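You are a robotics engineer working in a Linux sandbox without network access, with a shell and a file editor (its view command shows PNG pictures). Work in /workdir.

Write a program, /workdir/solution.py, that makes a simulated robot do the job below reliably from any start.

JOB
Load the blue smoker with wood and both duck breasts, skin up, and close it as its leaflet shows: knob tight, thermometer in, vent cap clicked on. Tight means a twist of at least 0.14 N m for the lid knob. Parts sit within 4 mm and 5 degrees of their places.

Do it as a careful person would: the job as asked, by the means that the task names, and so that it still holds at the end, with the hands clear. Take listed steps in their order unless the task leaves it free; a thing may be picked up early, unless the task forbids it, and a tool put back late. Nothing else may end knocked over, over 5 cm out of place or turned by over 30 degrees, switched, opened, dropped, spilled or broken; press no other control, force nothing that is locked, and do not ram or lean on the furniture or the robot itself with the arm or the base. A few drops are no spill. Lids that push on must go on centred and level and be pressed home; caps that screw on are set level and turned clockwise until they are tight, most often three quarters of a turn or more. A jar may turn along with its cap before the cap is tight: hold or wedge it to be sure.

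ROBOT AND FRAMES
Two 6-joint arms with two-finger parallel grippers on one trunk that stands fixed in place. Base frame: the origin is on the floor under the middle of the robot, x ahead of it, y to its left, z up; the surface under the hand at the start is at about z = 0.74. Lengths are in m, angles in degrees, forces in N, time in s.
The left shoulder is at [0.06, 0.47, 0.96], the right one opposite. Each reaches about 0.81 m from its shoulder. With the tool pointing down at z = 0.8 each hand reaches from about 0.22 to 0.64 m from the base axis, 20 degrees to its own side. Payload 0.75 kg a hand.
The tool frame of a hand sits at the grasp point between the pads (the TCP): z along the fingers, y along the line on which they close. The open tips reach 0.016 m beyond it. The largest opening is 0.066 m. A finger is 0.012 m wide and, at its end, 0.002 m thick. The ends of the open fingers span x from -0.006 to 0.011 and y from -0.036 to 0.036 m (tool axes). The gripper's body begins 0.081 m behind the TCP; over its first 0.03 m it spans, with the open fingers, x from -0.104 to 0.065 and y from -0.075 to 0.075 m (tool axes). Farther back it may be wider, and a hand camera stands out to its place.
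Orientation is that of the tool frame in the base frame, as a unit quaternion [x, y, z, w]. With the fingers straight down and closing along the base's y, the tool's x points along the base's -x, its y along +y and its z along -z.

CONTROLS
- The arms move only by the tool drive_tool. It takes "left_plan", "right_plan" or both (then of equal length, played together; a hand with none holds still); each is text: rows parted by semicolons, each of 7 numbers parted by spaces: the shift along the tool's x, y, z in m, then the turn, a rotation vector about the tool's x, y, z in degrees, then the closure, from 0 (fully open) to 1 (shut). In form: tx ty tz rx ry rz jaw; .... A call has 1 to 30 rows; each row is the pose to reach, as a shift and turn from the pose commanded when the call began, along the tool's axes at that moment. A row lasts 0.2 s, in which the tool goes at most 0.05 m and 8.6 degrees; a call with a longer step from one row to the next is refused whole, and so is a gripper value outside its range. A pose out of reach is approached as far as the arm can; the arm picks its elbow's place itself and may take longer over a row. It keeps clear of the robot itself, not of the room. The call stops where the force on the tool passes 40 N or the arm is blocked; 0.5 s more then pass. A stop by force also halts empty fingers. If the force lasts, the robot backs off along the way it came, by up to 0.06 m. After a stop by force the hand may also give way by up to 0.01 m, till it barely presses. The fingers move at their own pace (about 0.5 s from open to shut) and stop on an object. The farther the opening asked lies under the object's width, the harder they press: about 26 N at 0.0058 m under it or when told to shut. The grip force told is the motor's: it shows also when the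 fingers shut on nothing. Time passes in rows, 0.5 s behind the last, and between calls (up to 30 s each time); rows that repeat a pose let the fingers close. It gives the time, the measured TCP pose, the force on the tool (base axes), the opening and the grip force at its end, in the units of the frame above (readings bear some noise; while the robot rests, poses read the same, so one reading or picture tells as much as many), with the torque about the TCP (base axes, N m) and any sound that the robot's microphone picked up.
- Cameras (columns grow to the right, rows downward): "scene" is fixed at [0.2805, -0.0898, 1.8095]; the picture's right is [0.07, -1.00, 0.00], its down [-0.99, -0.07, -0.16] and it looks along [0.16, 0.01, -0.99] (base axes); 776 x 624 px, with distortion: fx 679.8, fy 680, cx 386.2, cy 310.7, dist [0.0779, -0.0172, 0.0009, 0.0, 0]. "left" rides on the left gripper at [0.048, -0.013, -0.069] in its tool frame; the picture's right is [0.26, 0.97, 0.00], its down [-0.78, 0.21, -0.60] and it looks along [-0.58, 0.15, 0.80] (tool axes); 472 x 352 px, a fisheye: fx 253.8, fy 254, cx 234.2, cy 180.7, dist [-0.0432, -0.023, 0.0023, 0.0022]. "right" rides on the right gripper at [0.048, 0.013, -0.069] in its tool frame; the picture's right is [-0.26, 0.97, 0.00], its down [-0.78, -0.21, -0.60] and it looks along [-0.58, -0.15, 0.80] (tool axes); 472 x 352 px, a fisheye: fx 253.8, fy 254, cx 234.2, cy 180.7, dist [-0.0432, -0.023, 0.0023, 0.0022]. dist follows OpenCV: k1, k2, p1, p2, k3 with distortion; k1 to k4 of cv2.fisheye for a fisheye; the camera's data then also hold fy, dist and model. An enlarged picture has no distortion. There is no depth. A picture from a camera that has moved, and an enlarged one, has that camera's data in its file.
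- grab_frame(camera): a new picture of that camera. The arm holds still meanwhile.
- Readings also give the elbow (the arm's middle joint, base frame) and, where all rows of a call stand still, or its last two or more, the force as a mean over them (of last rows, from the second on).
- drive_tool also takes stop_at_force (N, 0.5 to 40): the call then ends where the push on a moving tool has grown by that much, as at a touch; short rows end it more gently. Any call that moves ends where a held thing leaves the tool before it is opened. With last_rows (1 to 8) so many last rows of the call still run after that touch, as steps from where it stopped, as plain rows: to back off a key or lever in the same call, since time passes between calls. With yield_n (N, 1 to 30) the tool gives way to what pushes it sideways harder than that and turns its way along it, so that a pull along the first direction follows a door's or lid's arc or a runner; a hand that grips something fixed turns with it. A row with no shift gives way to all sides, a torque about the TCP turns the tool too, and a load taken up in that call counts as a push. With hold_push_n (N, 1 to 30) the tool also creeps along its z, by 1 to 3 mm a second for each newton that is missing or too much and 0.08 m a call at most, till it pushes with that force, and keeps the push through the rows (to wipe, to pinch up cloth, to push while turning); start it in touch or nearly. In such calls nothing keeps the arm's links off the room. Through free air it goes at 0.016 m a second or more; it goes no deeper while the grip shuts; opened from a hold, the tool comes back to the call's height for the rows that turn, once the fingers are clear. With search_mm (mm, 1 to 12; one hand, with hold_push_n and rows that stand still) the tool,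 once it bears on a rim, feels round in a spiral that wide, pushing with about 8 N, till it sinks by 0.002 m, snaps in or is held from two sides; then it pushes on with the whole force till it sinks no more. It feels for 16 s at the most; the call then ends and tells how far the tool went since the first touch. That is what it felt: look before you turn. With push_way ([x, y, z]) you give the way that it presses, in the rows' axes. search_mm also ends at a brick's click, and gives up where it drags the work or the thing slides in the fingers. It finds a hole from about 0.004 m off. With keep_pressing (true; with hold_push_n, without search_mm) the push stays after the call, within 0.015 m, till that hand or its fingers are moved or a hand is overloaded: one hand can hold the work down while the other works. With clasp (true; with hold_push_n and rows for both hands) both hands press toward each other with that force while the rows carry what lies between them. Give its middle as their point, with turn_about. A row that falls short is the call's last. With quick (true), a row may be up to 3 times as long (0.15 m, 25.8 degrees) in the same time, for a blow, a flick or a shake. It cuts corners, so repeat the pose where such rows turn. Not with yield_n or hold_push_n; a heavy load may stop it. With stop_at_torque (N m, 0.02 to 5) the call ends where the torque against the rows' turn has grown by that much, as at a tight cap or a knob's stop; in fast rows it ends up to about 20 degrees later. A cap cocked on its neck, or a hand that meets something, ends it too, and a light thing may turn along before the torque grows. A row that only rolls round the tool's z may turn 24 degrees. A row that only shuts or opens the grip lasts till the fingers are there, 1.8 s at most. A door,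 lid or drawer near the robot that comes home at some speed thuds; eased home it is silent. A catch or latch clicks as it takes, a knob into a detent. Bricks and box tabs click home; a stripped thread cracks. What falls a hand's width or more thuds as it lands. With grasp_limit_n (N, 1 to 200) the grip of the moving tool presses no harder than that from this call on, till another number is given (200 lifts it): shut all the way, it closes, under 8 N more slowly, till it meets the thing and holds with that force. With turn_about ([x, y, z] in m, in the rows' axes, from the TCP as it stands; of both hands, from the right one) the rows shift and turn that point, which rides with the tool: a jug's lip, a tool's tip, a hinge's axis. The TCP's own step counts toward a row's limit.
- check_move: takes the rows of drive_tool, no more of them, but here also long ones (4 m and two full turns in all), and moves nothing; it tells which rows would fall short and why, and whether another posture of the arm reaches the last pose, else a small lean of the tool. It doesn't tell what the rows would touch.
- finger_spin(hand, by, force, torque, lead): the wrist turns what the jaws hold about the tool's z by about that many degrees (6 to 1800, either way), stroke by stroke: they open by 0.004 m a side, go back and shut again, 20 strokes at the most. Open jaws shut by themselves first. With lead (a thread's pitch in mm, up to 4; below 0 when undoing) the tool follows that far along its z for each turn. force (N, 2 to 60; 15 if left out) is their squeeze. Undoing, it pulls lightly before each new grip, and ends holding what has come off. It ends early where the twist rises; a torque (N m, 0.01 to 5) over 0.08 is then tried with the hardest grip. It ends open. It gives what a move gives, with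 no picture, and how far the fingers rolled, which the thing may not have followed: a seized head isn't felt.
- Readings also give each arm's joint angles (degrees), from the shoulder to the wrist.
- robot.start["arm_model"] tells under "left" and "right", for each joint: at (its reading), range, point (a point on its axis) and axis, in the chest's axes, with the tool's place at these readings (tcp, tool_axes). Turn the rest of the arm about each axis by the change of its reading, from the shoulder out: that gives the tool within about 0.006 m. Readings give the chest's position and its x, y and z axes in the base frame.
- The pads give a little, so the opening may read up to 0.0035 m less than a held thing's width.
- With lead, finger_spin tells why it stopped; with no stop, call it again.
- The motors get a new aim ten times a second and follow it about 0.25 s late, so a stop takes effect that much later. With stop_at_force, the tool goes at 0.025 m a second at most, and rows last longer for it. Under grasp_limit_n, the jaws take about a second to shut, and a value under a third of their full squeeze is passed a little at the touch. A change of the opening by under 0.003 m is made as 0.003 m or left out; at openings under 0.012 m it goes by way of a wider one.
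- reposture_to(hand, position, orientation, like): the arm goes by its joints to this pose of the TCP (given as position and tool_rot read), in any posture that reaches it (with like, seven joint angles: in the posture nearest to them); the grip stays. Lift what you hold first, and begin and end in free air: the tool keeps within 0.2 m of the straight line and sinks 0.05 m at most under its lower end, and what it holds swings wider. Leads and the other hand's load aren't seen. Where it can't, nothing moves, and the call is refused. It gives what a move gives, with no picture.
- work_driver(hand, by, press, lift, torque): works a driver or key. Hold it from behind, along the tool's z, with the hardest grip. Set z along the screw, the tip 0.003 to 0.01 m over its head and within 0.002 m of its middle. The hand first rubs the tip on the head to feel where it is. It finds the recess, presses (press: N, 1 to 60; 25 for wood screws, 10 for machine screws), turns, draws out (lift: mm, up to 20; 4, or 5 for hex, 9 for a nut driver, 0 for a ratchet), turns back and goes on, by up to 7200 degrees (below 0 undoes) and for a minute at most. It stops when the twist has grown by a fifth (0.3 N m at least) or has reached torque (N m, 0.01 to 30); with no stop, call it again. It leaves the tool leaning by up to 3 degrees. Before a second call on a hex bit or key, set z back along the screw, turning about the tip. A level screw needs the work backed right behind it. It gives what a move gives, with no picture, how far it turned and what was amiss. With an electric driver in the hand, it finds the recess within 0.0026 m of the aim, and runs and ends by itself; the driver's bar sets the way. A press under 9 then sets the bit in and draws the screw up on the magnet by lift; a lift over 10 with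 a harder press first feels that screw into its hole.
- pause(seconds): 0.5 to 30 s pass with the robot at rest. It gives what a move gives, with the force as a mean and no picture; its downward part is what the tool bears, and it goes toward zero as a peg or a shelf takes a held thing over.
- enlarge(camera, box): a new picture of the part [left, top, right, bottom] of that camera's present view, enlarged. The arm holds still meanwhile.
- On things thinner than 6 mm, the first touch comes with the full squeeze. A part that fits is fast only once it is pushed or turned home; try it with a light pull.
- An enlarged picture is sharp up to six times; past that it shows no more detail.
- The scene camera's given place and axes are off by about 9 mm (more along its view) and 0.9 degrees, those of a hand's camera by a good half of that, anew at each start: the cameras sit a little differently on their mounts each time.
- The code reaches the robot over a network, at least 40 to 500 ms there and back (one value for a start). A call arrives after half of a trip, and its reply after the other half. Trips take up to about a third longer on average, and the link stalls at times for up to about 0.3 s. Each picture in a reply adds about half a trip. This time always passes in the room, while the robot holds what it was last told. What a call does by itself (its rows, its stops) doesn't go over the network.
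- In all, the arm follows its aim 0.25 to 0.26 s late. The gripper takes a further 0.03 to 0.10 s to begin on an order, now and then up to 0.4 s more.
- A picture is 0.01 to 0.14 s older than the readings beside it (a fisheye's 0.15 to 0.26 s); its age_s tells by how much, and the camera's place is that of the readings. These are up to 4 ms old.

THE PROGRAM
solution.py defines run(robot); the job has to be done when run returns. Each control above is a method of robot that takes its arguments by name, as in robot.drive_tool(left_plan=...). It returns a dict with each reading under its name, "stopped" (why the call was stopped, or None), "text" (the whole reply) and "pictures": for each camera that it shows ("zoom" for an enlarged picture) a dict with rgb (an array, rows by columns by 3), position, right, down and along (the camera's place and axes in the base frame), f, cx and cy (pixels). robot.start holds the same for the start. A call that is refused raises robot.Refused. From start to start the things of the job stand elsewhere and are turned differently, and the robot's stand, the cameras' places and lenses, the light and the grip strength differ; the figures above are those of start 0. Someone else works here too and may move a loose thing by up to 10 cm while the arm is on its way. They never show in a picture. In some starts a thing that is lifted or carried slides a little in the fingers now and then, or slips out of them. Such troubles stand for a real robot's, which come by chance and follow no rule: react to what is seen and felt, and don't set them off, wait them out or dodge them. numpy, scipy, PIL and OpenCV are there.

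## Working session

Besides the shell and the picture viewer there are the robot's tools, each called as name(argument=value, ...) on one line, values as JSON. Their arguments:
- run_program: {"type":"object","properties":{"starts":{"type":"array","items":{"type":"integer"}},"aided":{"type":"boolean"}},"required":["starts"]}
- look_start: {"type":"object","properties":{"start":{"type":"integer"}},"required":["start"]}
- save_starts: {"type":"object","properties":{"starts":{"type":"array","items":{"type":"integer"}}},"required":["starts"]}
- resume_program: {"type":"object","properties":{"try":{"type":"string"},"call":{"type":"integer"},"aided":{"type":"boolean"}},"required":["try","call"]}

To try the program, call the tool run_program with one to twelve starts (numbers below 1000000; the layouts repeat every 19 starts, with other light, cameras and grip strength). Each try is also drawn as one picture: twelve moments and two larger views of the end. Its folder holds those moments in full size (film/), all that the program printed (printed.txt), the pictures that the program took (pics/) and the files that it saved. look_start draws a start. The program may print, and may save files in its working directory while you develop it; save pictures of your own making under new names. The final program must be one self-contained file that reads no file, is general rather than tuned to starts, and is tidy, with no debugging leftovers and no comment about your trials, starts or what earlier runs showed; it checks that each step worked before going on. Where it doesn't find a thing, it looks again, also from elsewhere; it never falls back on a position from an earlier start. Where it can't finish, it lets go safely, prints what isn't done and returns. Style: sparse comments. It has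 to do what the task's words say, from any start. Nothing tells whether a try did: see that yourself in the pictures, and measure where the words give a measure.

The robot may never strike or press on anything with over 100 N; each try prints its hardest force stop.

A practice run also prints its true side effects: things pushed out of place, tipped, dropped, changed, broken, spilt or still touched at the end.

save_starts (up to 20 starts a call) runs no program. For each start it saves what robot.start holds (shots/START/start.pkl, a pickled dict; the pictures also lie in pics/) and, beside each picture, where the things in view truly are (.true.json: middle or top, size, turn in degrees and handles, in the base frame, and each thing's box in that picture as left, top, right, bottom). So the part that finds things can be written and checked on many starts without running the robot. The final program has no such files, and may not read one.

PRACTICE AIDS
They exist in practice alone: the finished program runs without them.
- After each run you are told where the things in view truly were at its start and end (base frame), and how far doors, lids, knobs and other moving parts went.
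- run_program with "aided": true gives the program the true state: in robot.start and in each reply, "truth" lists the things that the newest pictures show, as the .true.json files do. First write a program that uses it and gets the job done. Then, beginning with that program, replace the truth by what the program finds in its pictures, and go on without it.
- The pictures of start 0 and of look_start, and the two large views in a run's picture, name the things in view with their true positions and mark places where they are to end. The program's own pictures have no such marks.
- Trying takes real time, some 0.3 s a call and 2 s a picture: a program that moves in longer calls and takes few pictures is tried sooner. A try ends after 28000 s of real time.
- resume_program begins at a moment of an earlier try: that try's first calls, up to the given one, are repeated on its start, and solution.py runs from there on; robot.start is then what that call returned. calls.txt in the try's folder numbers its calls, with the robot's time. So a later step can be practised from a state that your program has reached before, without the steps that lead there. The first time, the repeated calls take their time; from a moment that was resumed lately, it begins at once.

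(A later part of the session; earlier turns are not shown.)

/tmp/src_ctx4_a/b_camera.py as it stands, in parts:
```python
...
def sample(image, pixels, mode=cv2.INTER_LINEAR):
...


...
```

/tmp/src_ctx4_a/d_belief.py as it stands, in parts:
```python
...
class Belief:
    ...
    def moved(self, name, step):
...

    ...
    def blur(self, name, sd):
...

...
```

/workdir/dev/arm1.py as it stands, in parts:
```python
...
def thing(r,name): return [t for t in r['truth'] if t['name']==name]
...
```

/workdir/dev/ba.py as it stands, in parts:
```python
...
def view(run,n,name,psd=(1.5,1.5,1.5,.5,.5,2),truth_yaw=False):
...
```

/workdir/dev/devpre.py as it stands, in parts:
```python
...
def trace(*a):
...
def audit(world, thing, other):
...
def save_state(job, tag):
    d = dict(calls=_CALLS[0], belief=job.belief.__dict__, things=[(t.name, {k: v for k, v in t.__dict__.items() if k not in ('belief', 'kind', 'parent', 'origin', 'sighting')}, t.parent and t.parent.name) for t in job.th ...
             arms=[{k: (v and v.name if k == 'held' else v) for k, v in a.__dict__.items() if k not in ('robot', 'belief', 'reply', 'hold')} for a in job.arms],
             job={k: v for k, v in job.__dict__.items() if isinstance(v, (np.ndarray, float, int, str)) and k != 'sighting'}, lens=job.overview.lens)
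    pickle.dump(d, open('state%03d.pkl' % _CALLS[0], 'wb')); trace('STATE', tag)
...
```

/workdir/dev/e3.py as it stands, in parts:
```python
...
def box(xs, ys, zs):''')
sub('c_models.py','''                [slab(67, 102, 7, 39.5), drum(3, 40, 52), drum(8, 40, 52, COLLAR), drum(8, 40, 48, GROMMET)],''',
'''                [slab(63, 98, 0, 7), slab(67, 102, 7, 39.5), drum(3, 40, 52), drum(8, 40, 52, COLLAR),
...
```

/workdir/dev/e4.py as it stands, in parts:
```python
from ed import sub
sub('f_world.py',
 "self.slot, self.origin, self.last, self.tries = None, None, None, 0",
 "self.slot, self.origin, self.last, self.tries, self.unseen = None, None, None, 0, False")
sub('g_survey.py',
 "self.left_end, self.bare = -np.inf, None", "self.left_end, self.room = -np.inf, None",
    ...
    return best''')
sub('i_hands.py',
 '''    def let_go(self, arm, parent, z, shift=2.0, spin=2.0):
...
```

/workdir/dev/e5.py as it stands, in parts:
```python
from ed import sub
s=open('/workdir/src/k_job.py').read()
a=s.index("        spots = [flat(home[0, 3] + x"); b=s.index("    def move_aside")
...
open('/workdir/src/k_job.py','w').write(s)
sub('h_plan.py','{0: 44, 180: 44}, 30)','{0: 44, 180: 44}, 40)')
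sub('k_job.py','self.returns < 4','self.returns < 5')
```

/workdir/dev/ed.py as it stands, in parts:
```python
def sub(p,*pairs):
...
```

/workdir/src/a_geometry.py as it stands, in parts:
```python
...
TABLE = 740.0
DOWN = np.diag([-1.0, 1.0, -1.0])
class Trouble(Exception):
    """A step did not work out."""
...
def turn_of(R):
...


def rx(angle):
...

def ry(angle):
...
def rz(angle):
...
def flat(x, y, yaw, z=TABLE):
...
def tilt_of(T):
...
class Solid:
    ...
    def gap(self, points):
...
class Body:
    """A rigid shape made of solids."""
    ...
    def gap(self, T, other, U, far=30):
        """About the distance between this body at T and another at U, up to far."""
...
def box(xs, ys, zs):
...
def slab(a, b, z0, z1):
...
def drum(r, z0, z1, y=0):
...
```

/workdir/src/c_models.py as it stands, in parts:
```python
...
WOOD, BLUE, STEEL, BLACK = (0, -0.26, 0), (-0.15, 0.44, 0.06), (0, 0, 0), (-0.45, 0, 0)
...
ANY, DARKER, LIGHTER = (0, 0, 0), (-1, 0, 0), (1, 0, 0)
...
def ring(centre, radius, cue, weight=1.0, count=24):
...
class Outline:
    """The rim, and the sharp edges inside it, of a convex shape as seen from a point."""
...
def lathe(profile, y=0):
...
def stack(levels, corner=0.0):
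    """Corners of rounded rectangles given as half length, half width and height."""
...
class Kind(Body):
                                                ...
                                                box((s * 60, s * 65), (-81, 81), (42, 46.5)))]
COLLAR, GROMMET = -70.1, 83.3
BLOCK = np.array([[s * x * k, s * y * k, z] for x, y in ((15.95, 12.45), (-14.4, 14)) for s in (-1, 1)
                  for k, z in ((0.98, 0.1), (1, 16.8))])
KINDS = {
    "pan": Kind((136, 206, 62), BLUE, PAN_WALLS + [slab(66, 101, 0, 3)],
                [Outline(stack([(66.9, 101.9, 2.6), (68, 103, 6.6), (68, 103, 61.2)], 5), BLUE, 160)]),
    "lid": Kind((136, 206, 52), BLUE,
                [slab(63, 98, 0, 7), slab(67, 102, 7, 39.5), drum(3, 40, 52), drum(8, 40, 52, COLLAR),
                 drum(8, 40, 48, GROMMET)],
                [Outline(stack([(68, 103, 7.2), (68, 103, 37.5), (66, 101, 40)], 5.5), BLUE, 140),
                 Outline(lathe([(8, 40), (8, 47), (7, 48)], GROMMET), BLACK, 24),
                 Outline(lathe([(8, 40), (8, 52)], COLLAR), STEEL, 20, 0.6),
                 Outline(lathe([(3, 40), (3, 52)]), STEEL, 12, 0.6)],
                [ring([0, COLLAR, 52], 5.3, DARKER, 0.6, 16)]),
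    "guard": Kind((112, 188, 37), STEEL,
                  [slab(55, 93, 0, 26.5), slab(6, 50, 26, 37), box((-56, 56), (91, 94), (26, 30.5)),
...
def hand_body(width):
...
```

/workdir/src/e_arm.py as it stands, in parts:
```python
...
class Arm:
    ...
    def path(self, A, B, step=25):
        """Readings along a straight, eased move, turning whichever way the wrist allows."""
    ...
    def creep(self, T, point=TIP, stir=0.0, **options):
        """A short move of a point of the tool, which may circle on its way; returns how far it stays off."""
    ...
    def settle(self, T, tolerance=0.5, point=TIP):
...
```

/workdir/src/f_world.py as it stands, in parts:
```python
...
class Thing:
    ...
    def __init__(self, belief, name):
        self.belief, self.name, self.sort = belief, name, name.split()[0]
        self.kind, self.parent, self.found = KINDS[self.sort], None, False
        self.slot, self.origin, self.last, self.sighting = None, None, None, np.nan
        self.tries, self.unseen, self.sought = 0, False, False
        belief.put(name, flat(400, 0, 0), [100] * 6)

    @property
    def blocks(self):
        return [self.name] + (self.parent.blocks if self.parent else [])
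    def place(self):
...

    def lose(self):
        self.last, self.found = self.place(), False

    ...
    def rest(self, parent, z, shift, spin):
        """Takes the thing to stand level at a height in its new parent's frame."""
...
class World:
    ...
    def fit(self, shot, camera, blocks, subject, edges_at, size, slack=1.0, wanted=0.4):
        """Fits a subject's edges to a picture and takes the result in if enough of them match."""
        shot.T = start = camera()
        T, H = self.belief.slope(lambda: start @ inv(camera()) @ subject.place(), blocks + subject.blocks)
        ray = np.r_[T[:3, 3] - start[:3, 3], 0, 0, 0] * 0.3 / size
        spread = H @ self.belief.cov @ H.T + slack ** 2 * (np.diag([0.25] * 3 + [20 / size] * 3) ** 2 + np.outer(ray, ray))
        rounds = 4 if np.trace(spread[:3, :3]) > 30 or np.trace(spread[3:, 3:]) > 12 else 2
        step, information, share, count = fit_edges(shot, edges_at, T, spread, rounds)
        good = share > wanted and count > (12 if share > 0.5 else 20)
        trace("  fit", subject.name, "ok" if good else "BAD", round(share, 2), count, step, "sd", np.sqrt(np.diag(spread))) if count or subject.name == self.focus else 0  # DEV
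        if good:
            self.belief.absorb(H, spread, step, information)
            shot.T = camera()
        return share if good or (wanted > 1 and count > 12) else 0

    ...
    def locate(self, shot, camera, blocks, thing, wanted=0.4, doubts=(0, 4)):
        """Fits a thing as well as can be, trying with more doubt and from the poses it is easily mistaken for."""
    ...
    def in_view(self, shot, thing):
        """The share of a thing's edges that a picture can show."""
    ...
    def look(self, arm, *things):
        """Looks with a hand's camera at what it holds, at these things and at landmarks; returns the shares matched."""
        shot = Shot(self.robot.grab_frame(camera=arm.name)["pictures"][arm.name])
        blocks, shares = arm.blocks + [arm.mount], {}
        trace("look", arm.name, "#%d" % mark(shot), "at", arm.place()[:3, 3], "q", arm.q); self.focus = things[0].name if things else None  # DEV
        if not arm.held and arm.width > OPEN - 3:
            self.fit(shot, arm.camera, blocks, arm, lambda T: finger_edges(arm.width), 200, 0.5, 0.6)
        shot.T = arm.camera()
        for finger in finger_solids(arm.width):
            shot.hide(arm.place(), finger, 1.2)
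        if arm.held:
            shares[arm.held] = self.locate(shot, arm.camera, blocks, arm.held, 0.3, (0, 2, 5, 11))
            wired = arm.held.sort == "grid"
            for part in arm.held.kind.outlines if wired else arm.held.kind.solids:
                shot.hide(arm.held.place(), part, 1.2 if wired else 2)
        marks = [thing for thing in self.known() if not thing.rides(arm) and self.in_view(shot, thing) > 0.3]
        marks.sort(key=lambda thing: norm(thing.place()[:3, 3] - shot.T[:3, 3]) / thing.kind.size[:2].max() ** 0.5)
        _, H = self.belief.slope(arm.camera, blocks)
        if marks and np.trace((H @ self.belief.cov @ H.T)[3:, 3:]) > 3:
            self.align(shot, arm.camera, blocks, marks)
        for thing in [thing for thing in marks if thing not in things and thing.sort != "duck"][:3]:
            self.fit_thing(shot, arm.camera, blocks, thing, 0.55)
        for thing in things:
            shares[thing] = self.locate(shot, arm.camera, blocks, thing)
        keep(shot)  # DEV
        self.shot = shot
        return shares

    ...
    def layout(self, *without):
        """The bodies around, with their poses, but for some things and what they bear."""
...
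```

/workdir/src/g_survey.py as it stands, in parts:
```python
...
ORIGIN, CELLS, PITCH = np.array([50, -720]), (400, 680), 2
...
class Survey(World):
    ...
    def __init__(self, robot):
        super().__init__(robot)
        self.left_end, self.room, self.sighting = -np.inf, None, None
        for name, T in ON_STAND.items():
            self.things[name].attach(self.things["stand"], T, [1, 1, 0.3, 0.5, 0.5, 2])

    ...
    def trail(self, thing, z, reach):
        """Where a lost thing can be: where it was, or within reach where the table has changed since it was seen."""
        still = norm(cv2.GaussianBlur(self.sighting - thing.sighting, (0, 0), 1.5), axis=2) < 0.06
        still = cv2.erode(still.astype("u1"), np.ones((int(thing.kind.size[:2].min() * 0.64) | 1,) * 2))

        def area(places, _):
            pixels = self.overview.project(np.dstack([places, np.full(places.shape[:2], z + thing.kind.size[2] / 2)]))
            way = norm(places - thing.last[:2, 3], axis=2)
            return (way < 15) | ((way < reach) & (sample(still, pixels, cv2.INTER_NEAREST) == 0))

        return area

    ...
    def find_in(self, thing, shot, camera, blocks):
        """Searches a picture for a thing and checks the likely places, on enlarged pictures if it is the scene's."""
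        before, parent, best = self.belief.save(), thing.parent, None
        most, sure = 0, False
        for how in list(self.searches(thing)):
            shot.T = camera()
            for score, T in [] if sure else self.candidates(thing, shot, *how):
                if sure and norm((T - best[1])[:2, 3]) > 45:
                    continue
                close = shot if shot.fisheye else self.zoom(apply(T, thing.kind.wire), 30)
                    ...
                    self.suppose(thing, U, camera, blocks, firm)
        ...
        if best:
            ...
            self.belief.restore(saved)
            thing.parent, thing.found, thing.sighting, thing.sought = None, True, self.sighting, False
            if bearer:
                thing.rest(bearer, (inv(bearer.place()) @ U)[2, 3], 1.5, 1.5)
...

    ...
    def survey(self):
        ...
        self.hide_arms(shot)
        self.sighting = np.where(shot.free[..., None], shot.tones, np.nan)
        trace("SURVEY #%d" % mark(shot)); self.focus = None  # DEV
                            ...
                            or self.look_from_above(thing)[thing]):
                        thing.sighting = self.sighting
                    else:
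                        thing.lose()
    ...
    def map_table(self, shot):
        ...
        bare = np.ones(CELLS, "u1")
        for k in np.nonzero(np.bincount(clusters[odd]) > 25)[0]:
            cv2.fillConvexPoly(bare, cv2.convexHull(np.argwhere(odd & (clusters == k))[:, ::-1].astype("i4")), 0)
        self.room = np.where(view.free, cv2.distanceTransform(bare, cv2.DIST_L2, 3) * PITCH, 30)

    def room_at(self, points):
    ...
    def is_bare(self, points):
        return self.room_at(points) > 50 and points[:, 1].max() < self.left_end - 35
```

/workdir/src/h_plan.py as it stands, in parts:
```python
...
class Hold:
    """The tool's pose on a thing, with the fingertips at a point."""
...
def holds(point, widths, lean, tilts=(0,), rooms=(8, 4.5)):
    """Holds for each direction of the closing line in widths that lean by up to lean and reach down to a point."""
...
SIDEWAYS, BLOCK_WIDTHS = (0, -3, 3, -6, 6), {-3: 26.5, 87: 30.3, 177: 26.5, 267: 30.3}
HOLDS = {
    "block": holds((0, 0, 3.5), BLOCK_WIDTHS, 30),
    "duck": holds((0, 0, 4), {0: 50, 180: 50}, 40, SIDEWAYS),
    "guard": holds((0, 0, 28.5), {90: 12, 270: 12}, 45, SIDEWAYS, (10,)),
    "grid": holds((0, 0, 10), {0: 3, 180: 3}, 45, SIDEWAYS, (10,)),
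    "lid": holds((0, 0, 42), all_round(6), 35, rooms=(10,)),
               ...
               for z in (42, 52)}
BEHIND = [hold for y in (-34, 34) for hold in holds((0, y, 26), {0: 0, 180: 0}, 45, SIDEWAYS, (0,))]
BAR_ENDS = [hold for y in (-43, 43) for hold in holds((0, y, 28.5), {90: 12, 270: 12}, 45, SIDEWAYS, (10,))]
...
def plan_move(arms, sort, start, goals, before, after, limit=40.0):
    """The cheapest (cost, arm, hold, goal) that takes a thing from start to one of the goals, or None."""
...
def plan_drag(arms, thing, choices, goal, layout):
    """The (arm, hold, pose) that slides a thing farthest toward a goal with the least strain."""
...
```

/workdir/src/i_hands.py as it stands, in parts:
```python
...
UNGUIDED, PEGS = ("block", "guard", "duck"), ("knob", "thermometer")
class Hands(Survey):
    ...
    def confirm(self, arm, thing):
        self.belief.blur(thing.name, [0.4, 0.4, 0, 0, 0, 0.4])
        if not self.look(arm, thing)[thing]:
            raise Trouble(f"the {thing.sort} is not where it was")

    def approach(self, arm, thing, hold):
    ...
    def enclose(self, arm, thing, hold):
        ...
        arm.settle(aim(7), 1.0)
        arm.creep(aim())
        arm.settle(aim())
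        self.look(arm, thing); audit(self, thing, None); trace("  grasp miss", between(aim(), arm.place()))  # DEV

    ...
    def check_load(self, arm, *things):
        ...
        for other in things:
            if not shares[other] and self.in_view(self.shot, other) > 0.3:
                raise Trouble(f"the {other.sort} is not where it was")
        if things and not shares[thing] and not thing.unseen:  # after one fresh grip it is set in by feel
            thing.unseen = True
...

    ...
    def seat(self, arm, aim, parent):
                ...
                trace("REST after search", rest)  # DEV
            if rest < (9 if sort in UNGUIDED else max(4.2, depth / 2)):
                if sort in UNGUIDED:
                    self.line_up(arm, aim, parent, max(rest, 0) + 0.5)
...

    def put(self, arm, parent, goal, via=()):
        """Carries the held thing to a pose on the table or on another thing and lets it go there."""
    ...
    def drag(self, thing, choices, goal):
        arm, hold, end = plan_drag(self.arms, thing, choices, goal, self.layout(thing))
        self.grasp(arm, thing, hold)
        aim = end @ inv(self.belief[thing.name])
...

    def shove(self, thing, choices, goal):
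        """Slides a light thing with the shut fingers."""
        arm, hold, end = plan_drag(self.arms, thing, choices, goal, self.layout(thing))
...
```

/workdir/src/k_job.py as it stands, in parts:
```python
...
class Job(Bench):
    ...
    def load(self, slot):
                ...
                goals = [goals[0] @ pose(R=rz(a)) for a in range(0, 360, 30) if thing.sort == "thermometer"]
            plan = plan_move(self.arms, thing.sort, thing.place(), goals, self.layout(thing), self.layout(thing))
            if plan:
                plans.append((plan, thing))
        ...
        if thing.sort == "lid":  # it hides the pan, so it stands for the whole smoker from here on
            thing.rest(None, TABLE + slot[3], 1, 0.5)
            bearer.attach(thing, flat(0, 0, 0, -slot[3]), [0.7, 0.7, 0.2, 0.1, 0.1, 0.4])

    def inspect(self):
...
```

```bash
cd /workdir/dev; cat > /tmp/e2.py <<'EOF'
from ed import sub
sub('g_survey.py',
'''np.bincount(clusters[odd]) > 25)''','''np.bincount(clusters[odd]) > 150)''',
'''self.room = np.where(view.free, cv2.distanceTransform(bare, cv2.DIST_L2, 3) * PITCH, 30)''',
'''self.room = np.where(view.free, cv2.distanceTransform(bare, cv2.DIST_L2, 3) * PITCH, 20)''',
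'''self.room_at(points) > 50 and''','''self.room_at(points) > 40 and''',
'''        still = norm(cv2.GaussianBlur(self.sighting - thing.sighting, (0, 0), 1.5), axis=2) < 0.06
''','''        tones, then = thing.sighting
        still = norm(cv2.GaussianBlur(self.tones - tones, (0, 0), 1.5), axis=2) < 0.06
''',
'''            return (way < 15) | ((way < reach) & (sample(still, pixels, cv2.INTER_NEAREST) == 0))
''','''            changed = sample(still, pixels, cv2.INTER_NEAREST) == 0
            return (way < 15) | (norm(places - then[:2, 3], axis=2) < 15) | ((way < reach) & changed)
''',
'''self.left_end, self.room, self.sighting = ''','''self.left_end, self.room, self.tones = ''',
'''        self.sighting = np.where(''','''        self.tones = np.where(''',
'''thing.sighting = self.sighting
''','''thing.sighting = self.tones, thing.place()
''',
'''            thing.parent, thing.found, thing.sighting, thing.sought = None, True, self.sighting, False
''','''            thing.parent, thing.found, thing.sought, thing.misses = None, True, False, 0
            thing.sighting = self.tones, thing.place()
''')
sub('f_world.py',
'''        self.slot, self.origin, self.last, self.sighting = None, None, None, np.nan
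        self.tries, self.unseen, self.sought = 0, False, False
        belief.put(name, flat(400, 0, 0), [100] * 6)
''','''        belief.put(name, flat(400, 0, 0), [100] * 6)
        self.slot, self.origin, self.last, self.sighting = None, None, None, (np.nan, self.place())
        self.tries, self.misses, self.unseen, self.sought = 0, 0, False, False
''',
'''            shares[thing] = self.locate(shot, arm.camera, blocks, thing)
''','''            shares[thing] = self.locate(shot, arm.camera, blocks, thing, thing.wanted())
''',
'''    def lose(self):''','''    def wanted(self):
        """The share of edges that confirms it: less if it was missed before and yet had not moved."""
        return max(0.2, self.kind.least - 0.15 - 0.08 * self.misses)

    def lose(self):''',
'''count > (12 if share > 0.5 else 20)''','''count > (12 if share > 0.5 else 16)''')
sub('i_hands.py',
'''        if not self.look(arm, thing)[thing]:
''','''        if not self.look(arm, thing)[thing]:
            thing.misses += 1
''',
'''            if not shares[other] and self.in_view(self.shot, other) > 0.3:
''','''            if not shares[other] and self.in_view(self.shot, other) > 0.3:
                other.misses += 1
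''',
'''        arm.creep(aim())
        arm.settle(aim())
''','''        if arm.creep(aim())[2] < -4.5:
            for other in HOLDS.get(thing.sort, []):
                other.cost += abs(other.T[:3, 1] @ hold.T[:3, 1])
            raise Trouble(f"the fingers meet something beside the {thing.sort}")
        arm.settle(aim())
''',
'''            if rest < (9 if sort in UNGUIDED else max(4.2, depth / 2)):
''','''            if sort in ("grid", "lid") and rest < 5.5:
                self.belief.blur(arm.held.name, [2] * 6)
                self.look(arm)
                trace("LEVEL", sort, round(rest, 1), turn_of(arm.held.place())[:2], round(tilt_of(arm.held.place()), 1)); audit(self, arm.held, parent)  # DEV
                if rest < 4.8 and tilt_of(arm.held.place()) < 90:
                    return
            elif rest < (9 if sort in UNGUIDED else max(4.2, depth / 2)):
''',
'''        arm, hold, end = plan_drag(self.arms, thing, choices, goal, self.layout(thing))
        aim = self.approach''','''        choices = [hold for hold in choices if hold.point @ (inv(thing.place()) @ goal)[:3, 3] < 0]
        arm, hold, end = plan_drag(self.arms, thing, choices, goal, self.layout(thing))
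        aim = self.approach''',
'''"""Slides a light thing with the shut fingers."""''','''"""Slides a light thing with the fingers behind it."""''')
sub('h_plan.py',
'''BEHIND = [hold for y in (-34, 34) for hold in holds((0, y, 26), {0: 0, 180: 0}, 45, SIDEWAYS, (0,))]''',
'''BEHIND = [Hold(np.array([0, s * (34 + 20 * np.tan(np.radians(a))), 22]), rz(yaw) @ ry(a * k) @ rx(tilt) @ DOWN, 40, 0, a / 20)
          for s in (-1, 1) for yaw, k in ((90, s), (270, -s)) for a in range(0, 41, 5) for tilt in range(-20, 21, 5)]''')
sub('c_models.py',
'''KINDS = {
''','''LID_PARTS = [slab(63, 98, 0, 7), slab(67, 102, 7, 39.5), drum(3, 40, 52), drum(8, 40, 52, COLLAR),
             drum(8, 40, 48, GROMMET)]


def lid_kind(*foot):
    return Kind((136, 206, 52), BLUE, LID_PARTS,
                [Outline(stack([*foot, (68, 103, 37.5), (66, 101, 40)], 5.5), BLUE, 140),
                 Outline(lathe([(8, 40), (8, 47), (7, 48)], GROMMET), BLACK, 24),
                 Outline(lathe([(8, 40), (8, 52)], COLLAR), STEEL, 20, 0.6),
                 Outline(lathe([(3, 40), (3, 52)]), STEEL, 12, 0.6)],
                [ring([0, COLLAR, 52], 5.3, DARKER, 0.6, 16)])


CLOSED = lid_kind((66.9, 101.9, -52.4), (68, 103, -48.4))  # on the pan, the two have one outline
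KINDS = {
''',
'''    "lid": Kind((136, 206, 52), BLUE,
                [slab(63, 98, 0, 7), slab(67, 102, 7, 39.5), drum(3, 40, 52), drum(8, 40, 52, COLLAR),
                 drum(8, 40, 48, GROMMET)],
                [Outline(stack([(68, 103, 7.2), (68, 103, 37.5), (66, 101, 40)], 5.5), BLUE, 140),
                 Outline(lathe([(8, 40), (8, 47), (7, 48)], GROMMET), BLACK, 24),
                 Outline(lathe([(8, 40), (8, 52)], COLLAR), STEEL, 20, 0.6),
                 Outline(lathe([(3, 40), (3, 52)]), STEEL, 12, 0.6)],
                [ring([0, COLLAR, 52], 5.3, DARKER, 0.6, 16)]),
''','''    "lid": lid_kind((68, 103, 7.2)),
''',
'''COLLAR, GROMMET = ''','''RIBS = Body([box((s * 24.5, s * 26.5), (-80, 80), (3, 7)) for s in (-1, 1)])
COLLAR, GROMMET = ''')
sub('k_job.py',
'''            plan = plan_move(self.arms, thing.sort, thing.place(), goals, self.layout(thing), self.layout(thing))
''','''            layout, ribs = self.layout(thing), (RIBS, self.things["pan"].place())
            plan = plan_move(self.arms, thing.sort, thing.place(), goals, layout + [ribs], layout)
''',
'''            thing.rest(None, TABLE + slot[3], 1, 0.5)
''','''            thing.rest(None, TABLE + slot[3], 1, 0.5)
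            thing.kind = CLOSED
''')
EOF
PYTHONPATH=. python3 /tmp/e2.py; sed -i "s/and k != 'sighting'/and k != 'tones'/" devpre.py
cat > /tmp/t.py <<'EOF'
import sys; sys.path.insert(0,'/workdir/dev')
from lib import *
# geometry of the pushing holds: gap to the stand
for h in BEHIND[:162]:
    if abs(h.T[2,1])<1e-6: print(h.point.round(1), h.T[:3,2].round(2), h.T[:3,0].round(2), round(hand_body(40).gap(h.T,KINDS['stand'],np.eye(4)),1))
EOF
python3 /tmp/t.py
```

```text
[  0. -34.  22.] [ 0.  0. -1.] [-0. -1.  0.] 0.6
[  0.  -35.7  22. ] [ 0.    0.09 -1.  ] [-0.   -1.   -0.09] 3.4
[  0.  -37.5  22. ] [ 0.    0.17 -0.98] [-0.   -0.98 -0.17] 6.7
[  0.  -39.4  22. ] [ 0.    0.26 -0.97] [-0.   -0.97 -0.26] 10.4
[  0.  -41.3  22. ] [ 0.    0.34 -0.94] [-0.   -0.94 -0.34] 14.8
[  0.  -43.3  22. ] [ 0.    0.42 -0.91] [-0.   -0.91 -0.42] 17.0
[  0.  -45.5  22. ] [ 0.    0.5  -0.87] [-0.   -0.87 -0.5 ] 19.4
[  0. -48.  22.] [ 0.    0.57 -0.82] [-0.   -0.82 -0.57] 21.9
[  0.  -50.8  22. ] [ 0.    0.64 -0.77] [-0.   -0.77 -0.64] 23.3
[  0. -34.  22.] [ 0.  0. -1.] [0. 1. 0.] 3.0
[  0.  -35.7  22. ] [ 0.    0.09 -1.  ] [0.   1.   0.09] 6.4
[  0.  -37.5  22. ] [ 0.    0.17 -0.98] [0.   0.98 0.17] 10.1
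[  0.  -39.4  22. ] [ 0.    0.26 -0.97] [0.   0.97 0.26] 12.7
[  0.  -41.3  22. ] [ 0.    0.34 -0.94] [0.   0.94 0.34] 14.8
[  0.  -43.3  22. ] [ 0.    0.42 -0.91] [0.   0.91 0.42] 17.0
[  0.  -45.5  22. ] [ 0.    0.5  -0.87] [0.   0.87 0.5 ] 19.4
[  0. -48.  22.] [ 0.    0.57 -0.82] [0.   0.82 0.57] 21.8
[  0.  -50.8  22. ] [ 0.    0.64 -0.77] [0.   0.77 0.64] 23.3
```

```bash
cd /workdir; wc -l src/*.py; cat dev/build.sh; ls; ls runs 2>/dev/null | tail -20
```

```text
   175 src/a_geometry.py
   123 src/b_camera.py
   196 src/c_models.py
   120 src/d_belief.py
   220 src/e_arm.py
   196 src/f_world.py
   337 src/g_survey.py
   135 src/h_plan.py
   250 src/i_hands.py
   367 src/k_job.py
     4 src/z_run.py
  2123 total
#!/bin/bash
# build.sh [dev main [RUN CALL]]  -> solution.py ; without argument the final file
cd /workdir
if [ -n "$1" ]; then cat src/[a-y]_*.py dev/devpre.py dev/$1 > solution.py; if [ -n "$2" ]; then echo "RESUME=('$2',$3)" >> solution.py; else echo "RESUME=None" >> solution.py; fi; else cat src/[a-z]_*.py | grep -v '# DEV$' > solution.py; fi
python3 -c "import ast;ast.parse(open('/workdir/solution.py').read())" && wc -l solution.py
dev
pics
runs
shots
solution.py
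src
start0
026_start3
027_start3
028_start0
028_start1
029_start2
029_start4
030_start24
030_start40
031_start22
031_start26
031_start31
031_start36
032_start20
032_start21
032_start28
032_start33
033_start20
033_start25
033_start29
033_start37
```

```bash
cd /workdir; cat src/h_plan.py
```

```text
# ---------------------------------------------------------------- grasps and places

class Hold:
    """The tool's pose on a thing, with the fingertips at a point."""

    def __init__(self, point, R, width, room, cost):
        self.point, self.T, self.cost = point, pose(point - R @ TIP, R), cost
        self.width, self.opening, self.release = width, min(OPEN, width + 2 * room), min(OPEN, width + 7)
        self.least = max(1.2, min(width - 4, 0.8 * width))
        self.note = round(yaw_of(R @ DOWN)), round(tilt_of(R @ DOWN)), room  # DEV


def holds(point, widths, lean, tilts=(0,), rooms=(8, 4.5)):
    """Holds for each direction of the closing line in widths that lean by up to lean and reach down to a point."""
    return [Hold(point + 4.8 * abs(ry(a)[0, 2]) * EZ, rz(yaw) @ rx(tilt) @ ry(-a) @ DOWN, width, room,
                 (a / 20) ** 2 + (tilt / 4) ** 2 + (room < 7))
            for yaw, width in widths.items() for a in range(-(lean // 10) * 5, lean + 1, 5)
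            for tilt in tilts for room in rooms]


def slanted(z, widths):
    """Holds through a point of a thing's axis from all sides, for when it has tipped over."""
    turns = [(rz(yaw) @ ry(a) @ DOWN, width) for yaw, width in widths.items() for a in range(-175, 180, 10)]
    return [Hold(z * EZ + 3 * R[:, 2], R, width, 7, 0) for R, width in turns]


def all_round(width, step=15):
    return dict.fromkeys(range(0, 360, step), width)


SIDEWAYS, BLOCK_WIDTHS = (0, -3, 3, -6, 6), {-3: 26.5, 87: 30.3, 177: 26.5, 267: 30.3}
HOLDS = {
    "block": holds((0, 0, 3.5), BLOCK_WIDTHS, 30),
    "duck": holds((0, 0, 4), {0: 50, 180: 50}, 40, SIDEWAYS),
    "guard": holds((0, 0, 28.5), {90: 12, 270: 12}, 45, SIDEWAYS, (10,)),
    "grid": holds((0, 0, 10), {0: 3, 180: 3}, 45, SIDEWAYS, (10,)),
    "lid": holds((0, 0, 42), all_round(6), 35, rooms=(10,)),
    "knob": holds((0, 0, 13), all_round(36), 0),
    "cap": holds((0, 0, 5), all_round(24), 0),
    "thermometer": holds((0, 0, 41), all_round(36), 0),
    "stand": holds((0, 0, 18), {0: 44, 180: 44}, 40),
}
SLANTED = {"block": slanted(8.5, BLOCK_WIDTHS), "cap": slanted(8.5, all_round(24, 45)),
           "knob": slanted(19, all_round(36, 45)), "thermometer": slanted(44.5, all_round(36, 45))}
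for _hold in HOLDS["knob"]:
    _hold.T[:2, 3] = 0
CAP_TOP = holds((0, 0, 17), all_round(0), 0, rooms=(17,))
LONG_WALLS = [hold for x in (-66.5, 66.5) for hold in holds((x, 0, 49.5), {90: 3, 270: 3}, 45, SIDEWAYS, (8,))]
SHORT_WALLS = {z: [hold for y in (-101.5, 101.5) for hold in holds((0, y, z), {0: 3, 180: 3}, 30, SIDEWAYS, (7,))]
               for z in (42, 52)}
BEHIND = [Hold(np.array([0, s * (34 + 20 * np.tan(np.radians(a))), 22]), rz(yaw) @ ry(a * k) @ rx(tilt) @ DOWN, 40, 0, a / 20)
          for s in (-1, 1) for yaw, k in ((90, s), (270, -s)) for a in range(0, 41, 5) for tilt in range(-20, 21, 5)]
BAR_ENDS = [hold for y in (-43, 43) for hold in holds((0, y, 28.5), {90: 12, 270: 12}, 45, SIDEWAYS, (10,))]


def strain(arm, T):
    """What a tool pose costs for being near the end of the arm's reach."""
    q = ik(arm.side, T) if T[2, 2] < -0.55 else None
    if q is None or q[2] < 41 or q[4] < 14 or q[4] > 115 or abs(q[5]) > 162:
        return np.inf
    return (max(0, 65 - q[2]) / 12) ** 2 + (max(0, abs(q[5]) - 140) / 15) ** 2 + (max(0, 30 - q[4]) / 10) ** 2


def crowding(T, width, kind, place, layout):
    """What a tool pose costs for being near the thing it takes and those around."""
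    hand = hand_body(round(width))
    if hand.lowest(T) < TABLE + 2 or HOUSING.lowest(T) < TABLE + 8:
        return np.inf
    gap = clearance(hand, T, layout, 8)
    return np.inf if gap < 2 or hand.gap(T, kind, place, 2) < 1 else (8 - gap) ** 2 / 10


def plan_move(arms, sort, start, goals, before, after, limit=40.0):
    """The cheapest (cost, arm, hold, goal) that takes a thing from start to one of the goals, or None."""
    kind, options, best, picks = KINDS[sort], [], None, {}
    tipped = start is not None and is_tipped(start)
    for arm, hold in itertools.product(arms, SLANTED.get(sort, []) if tipped else HOLDS[sort]):
        cost = hold.cost + (strain(arm, start @ hold.T) if start is not None else 0)
        if tipped:
            cost += (tilt_of(start @ hold.T @ pose(R=DOWN)) / 30) ** 2 + (20 * (start @ hold.T)[2, 1]) ** 2
        if cost < limit:
            options += [(cost + strain(arm, goal @ hold.T), arm, hold, goal) for goal in goals
                        if abs((goal @ hold.T)[2, 1]) < 0.2]
    for cost, arm, hold, goal in sorted(options, key=lambda option: option[0]):
        if cost >= limit:
            break
        if start is not None:
            if hold not in picks:
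                picks[hold] = crowding(start @ hold.T, hold.opening, kind, start, before)
            cost += picks[hold]
        if cost < limit:
            cost += crowding(goal @ hold.T, hold.release, kind, goal, after)
        if cost < limit - 0.2 and (start is None or arm.path(raised(start @ hold.T, 70), raised(goal @ hold.T, 70), 60)):
            best, limit = (cost, arm, hold, goal), cost - 0.3
    return best


def plan_touch(arms, thing, choices, layout):
    """The best (arm, hold) for working on a thing where it is."""
    def cost(option):
        arm, hold = option
        T = thing.place() @ hold.T
        return hold.cost + strain(arm, T) + (8 - clearance(hand_body(round(hold.opening)), T, layout, 8)) ** 2 / 10

    best = min(itertools.product(arms, choices), key=cost)
    if cost(best) == np.inf:
        raise Trouble(f"no hand reaches the {thing.sort}")
    return best


def plan_drag(arms, thing, choices, goal, layout):
    """The (arm, hold, pose) that slides a thing farthest toward a goal with the least strain."""
    start, options, best, limit = thing.place(), [], None, np.inf
    way = between(start, goal)
    for arm, hold in itertools.product(arms, choices):
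        worst = 0
        for share in np.linspace(0, 1, 13):
            worst = max(worst, strain(arm, nudge(start, share * way) @ hold.T))
            if worst == np.inf:
                break
            pushing = (start[:3, :3] @ hold.point)[:2] @ way[:2] < 0
            if share * norm(way[:2]) > 15 or share == 1:
                cost = hold.cost / 2 + worst + 3 * worst ** 2 + 2 * pushing + 25 * (1 - share)
                options.append((cost, arm, hold, nudge(start, share * way)))
    for cost, arm, hold, end in sorted(options, key=lambda option: option[0]):
        for T in (start, end):
            if cost < limit:
                cost += crowding(T @ hold.T, hold.opening, thing.kind, T, layout)
        if cost < limit:
            best, limit = (arm, hold, end), cost
    if not best:
        raise Trouble(f"no hand can slide the {thing.sort}")
    return best
```

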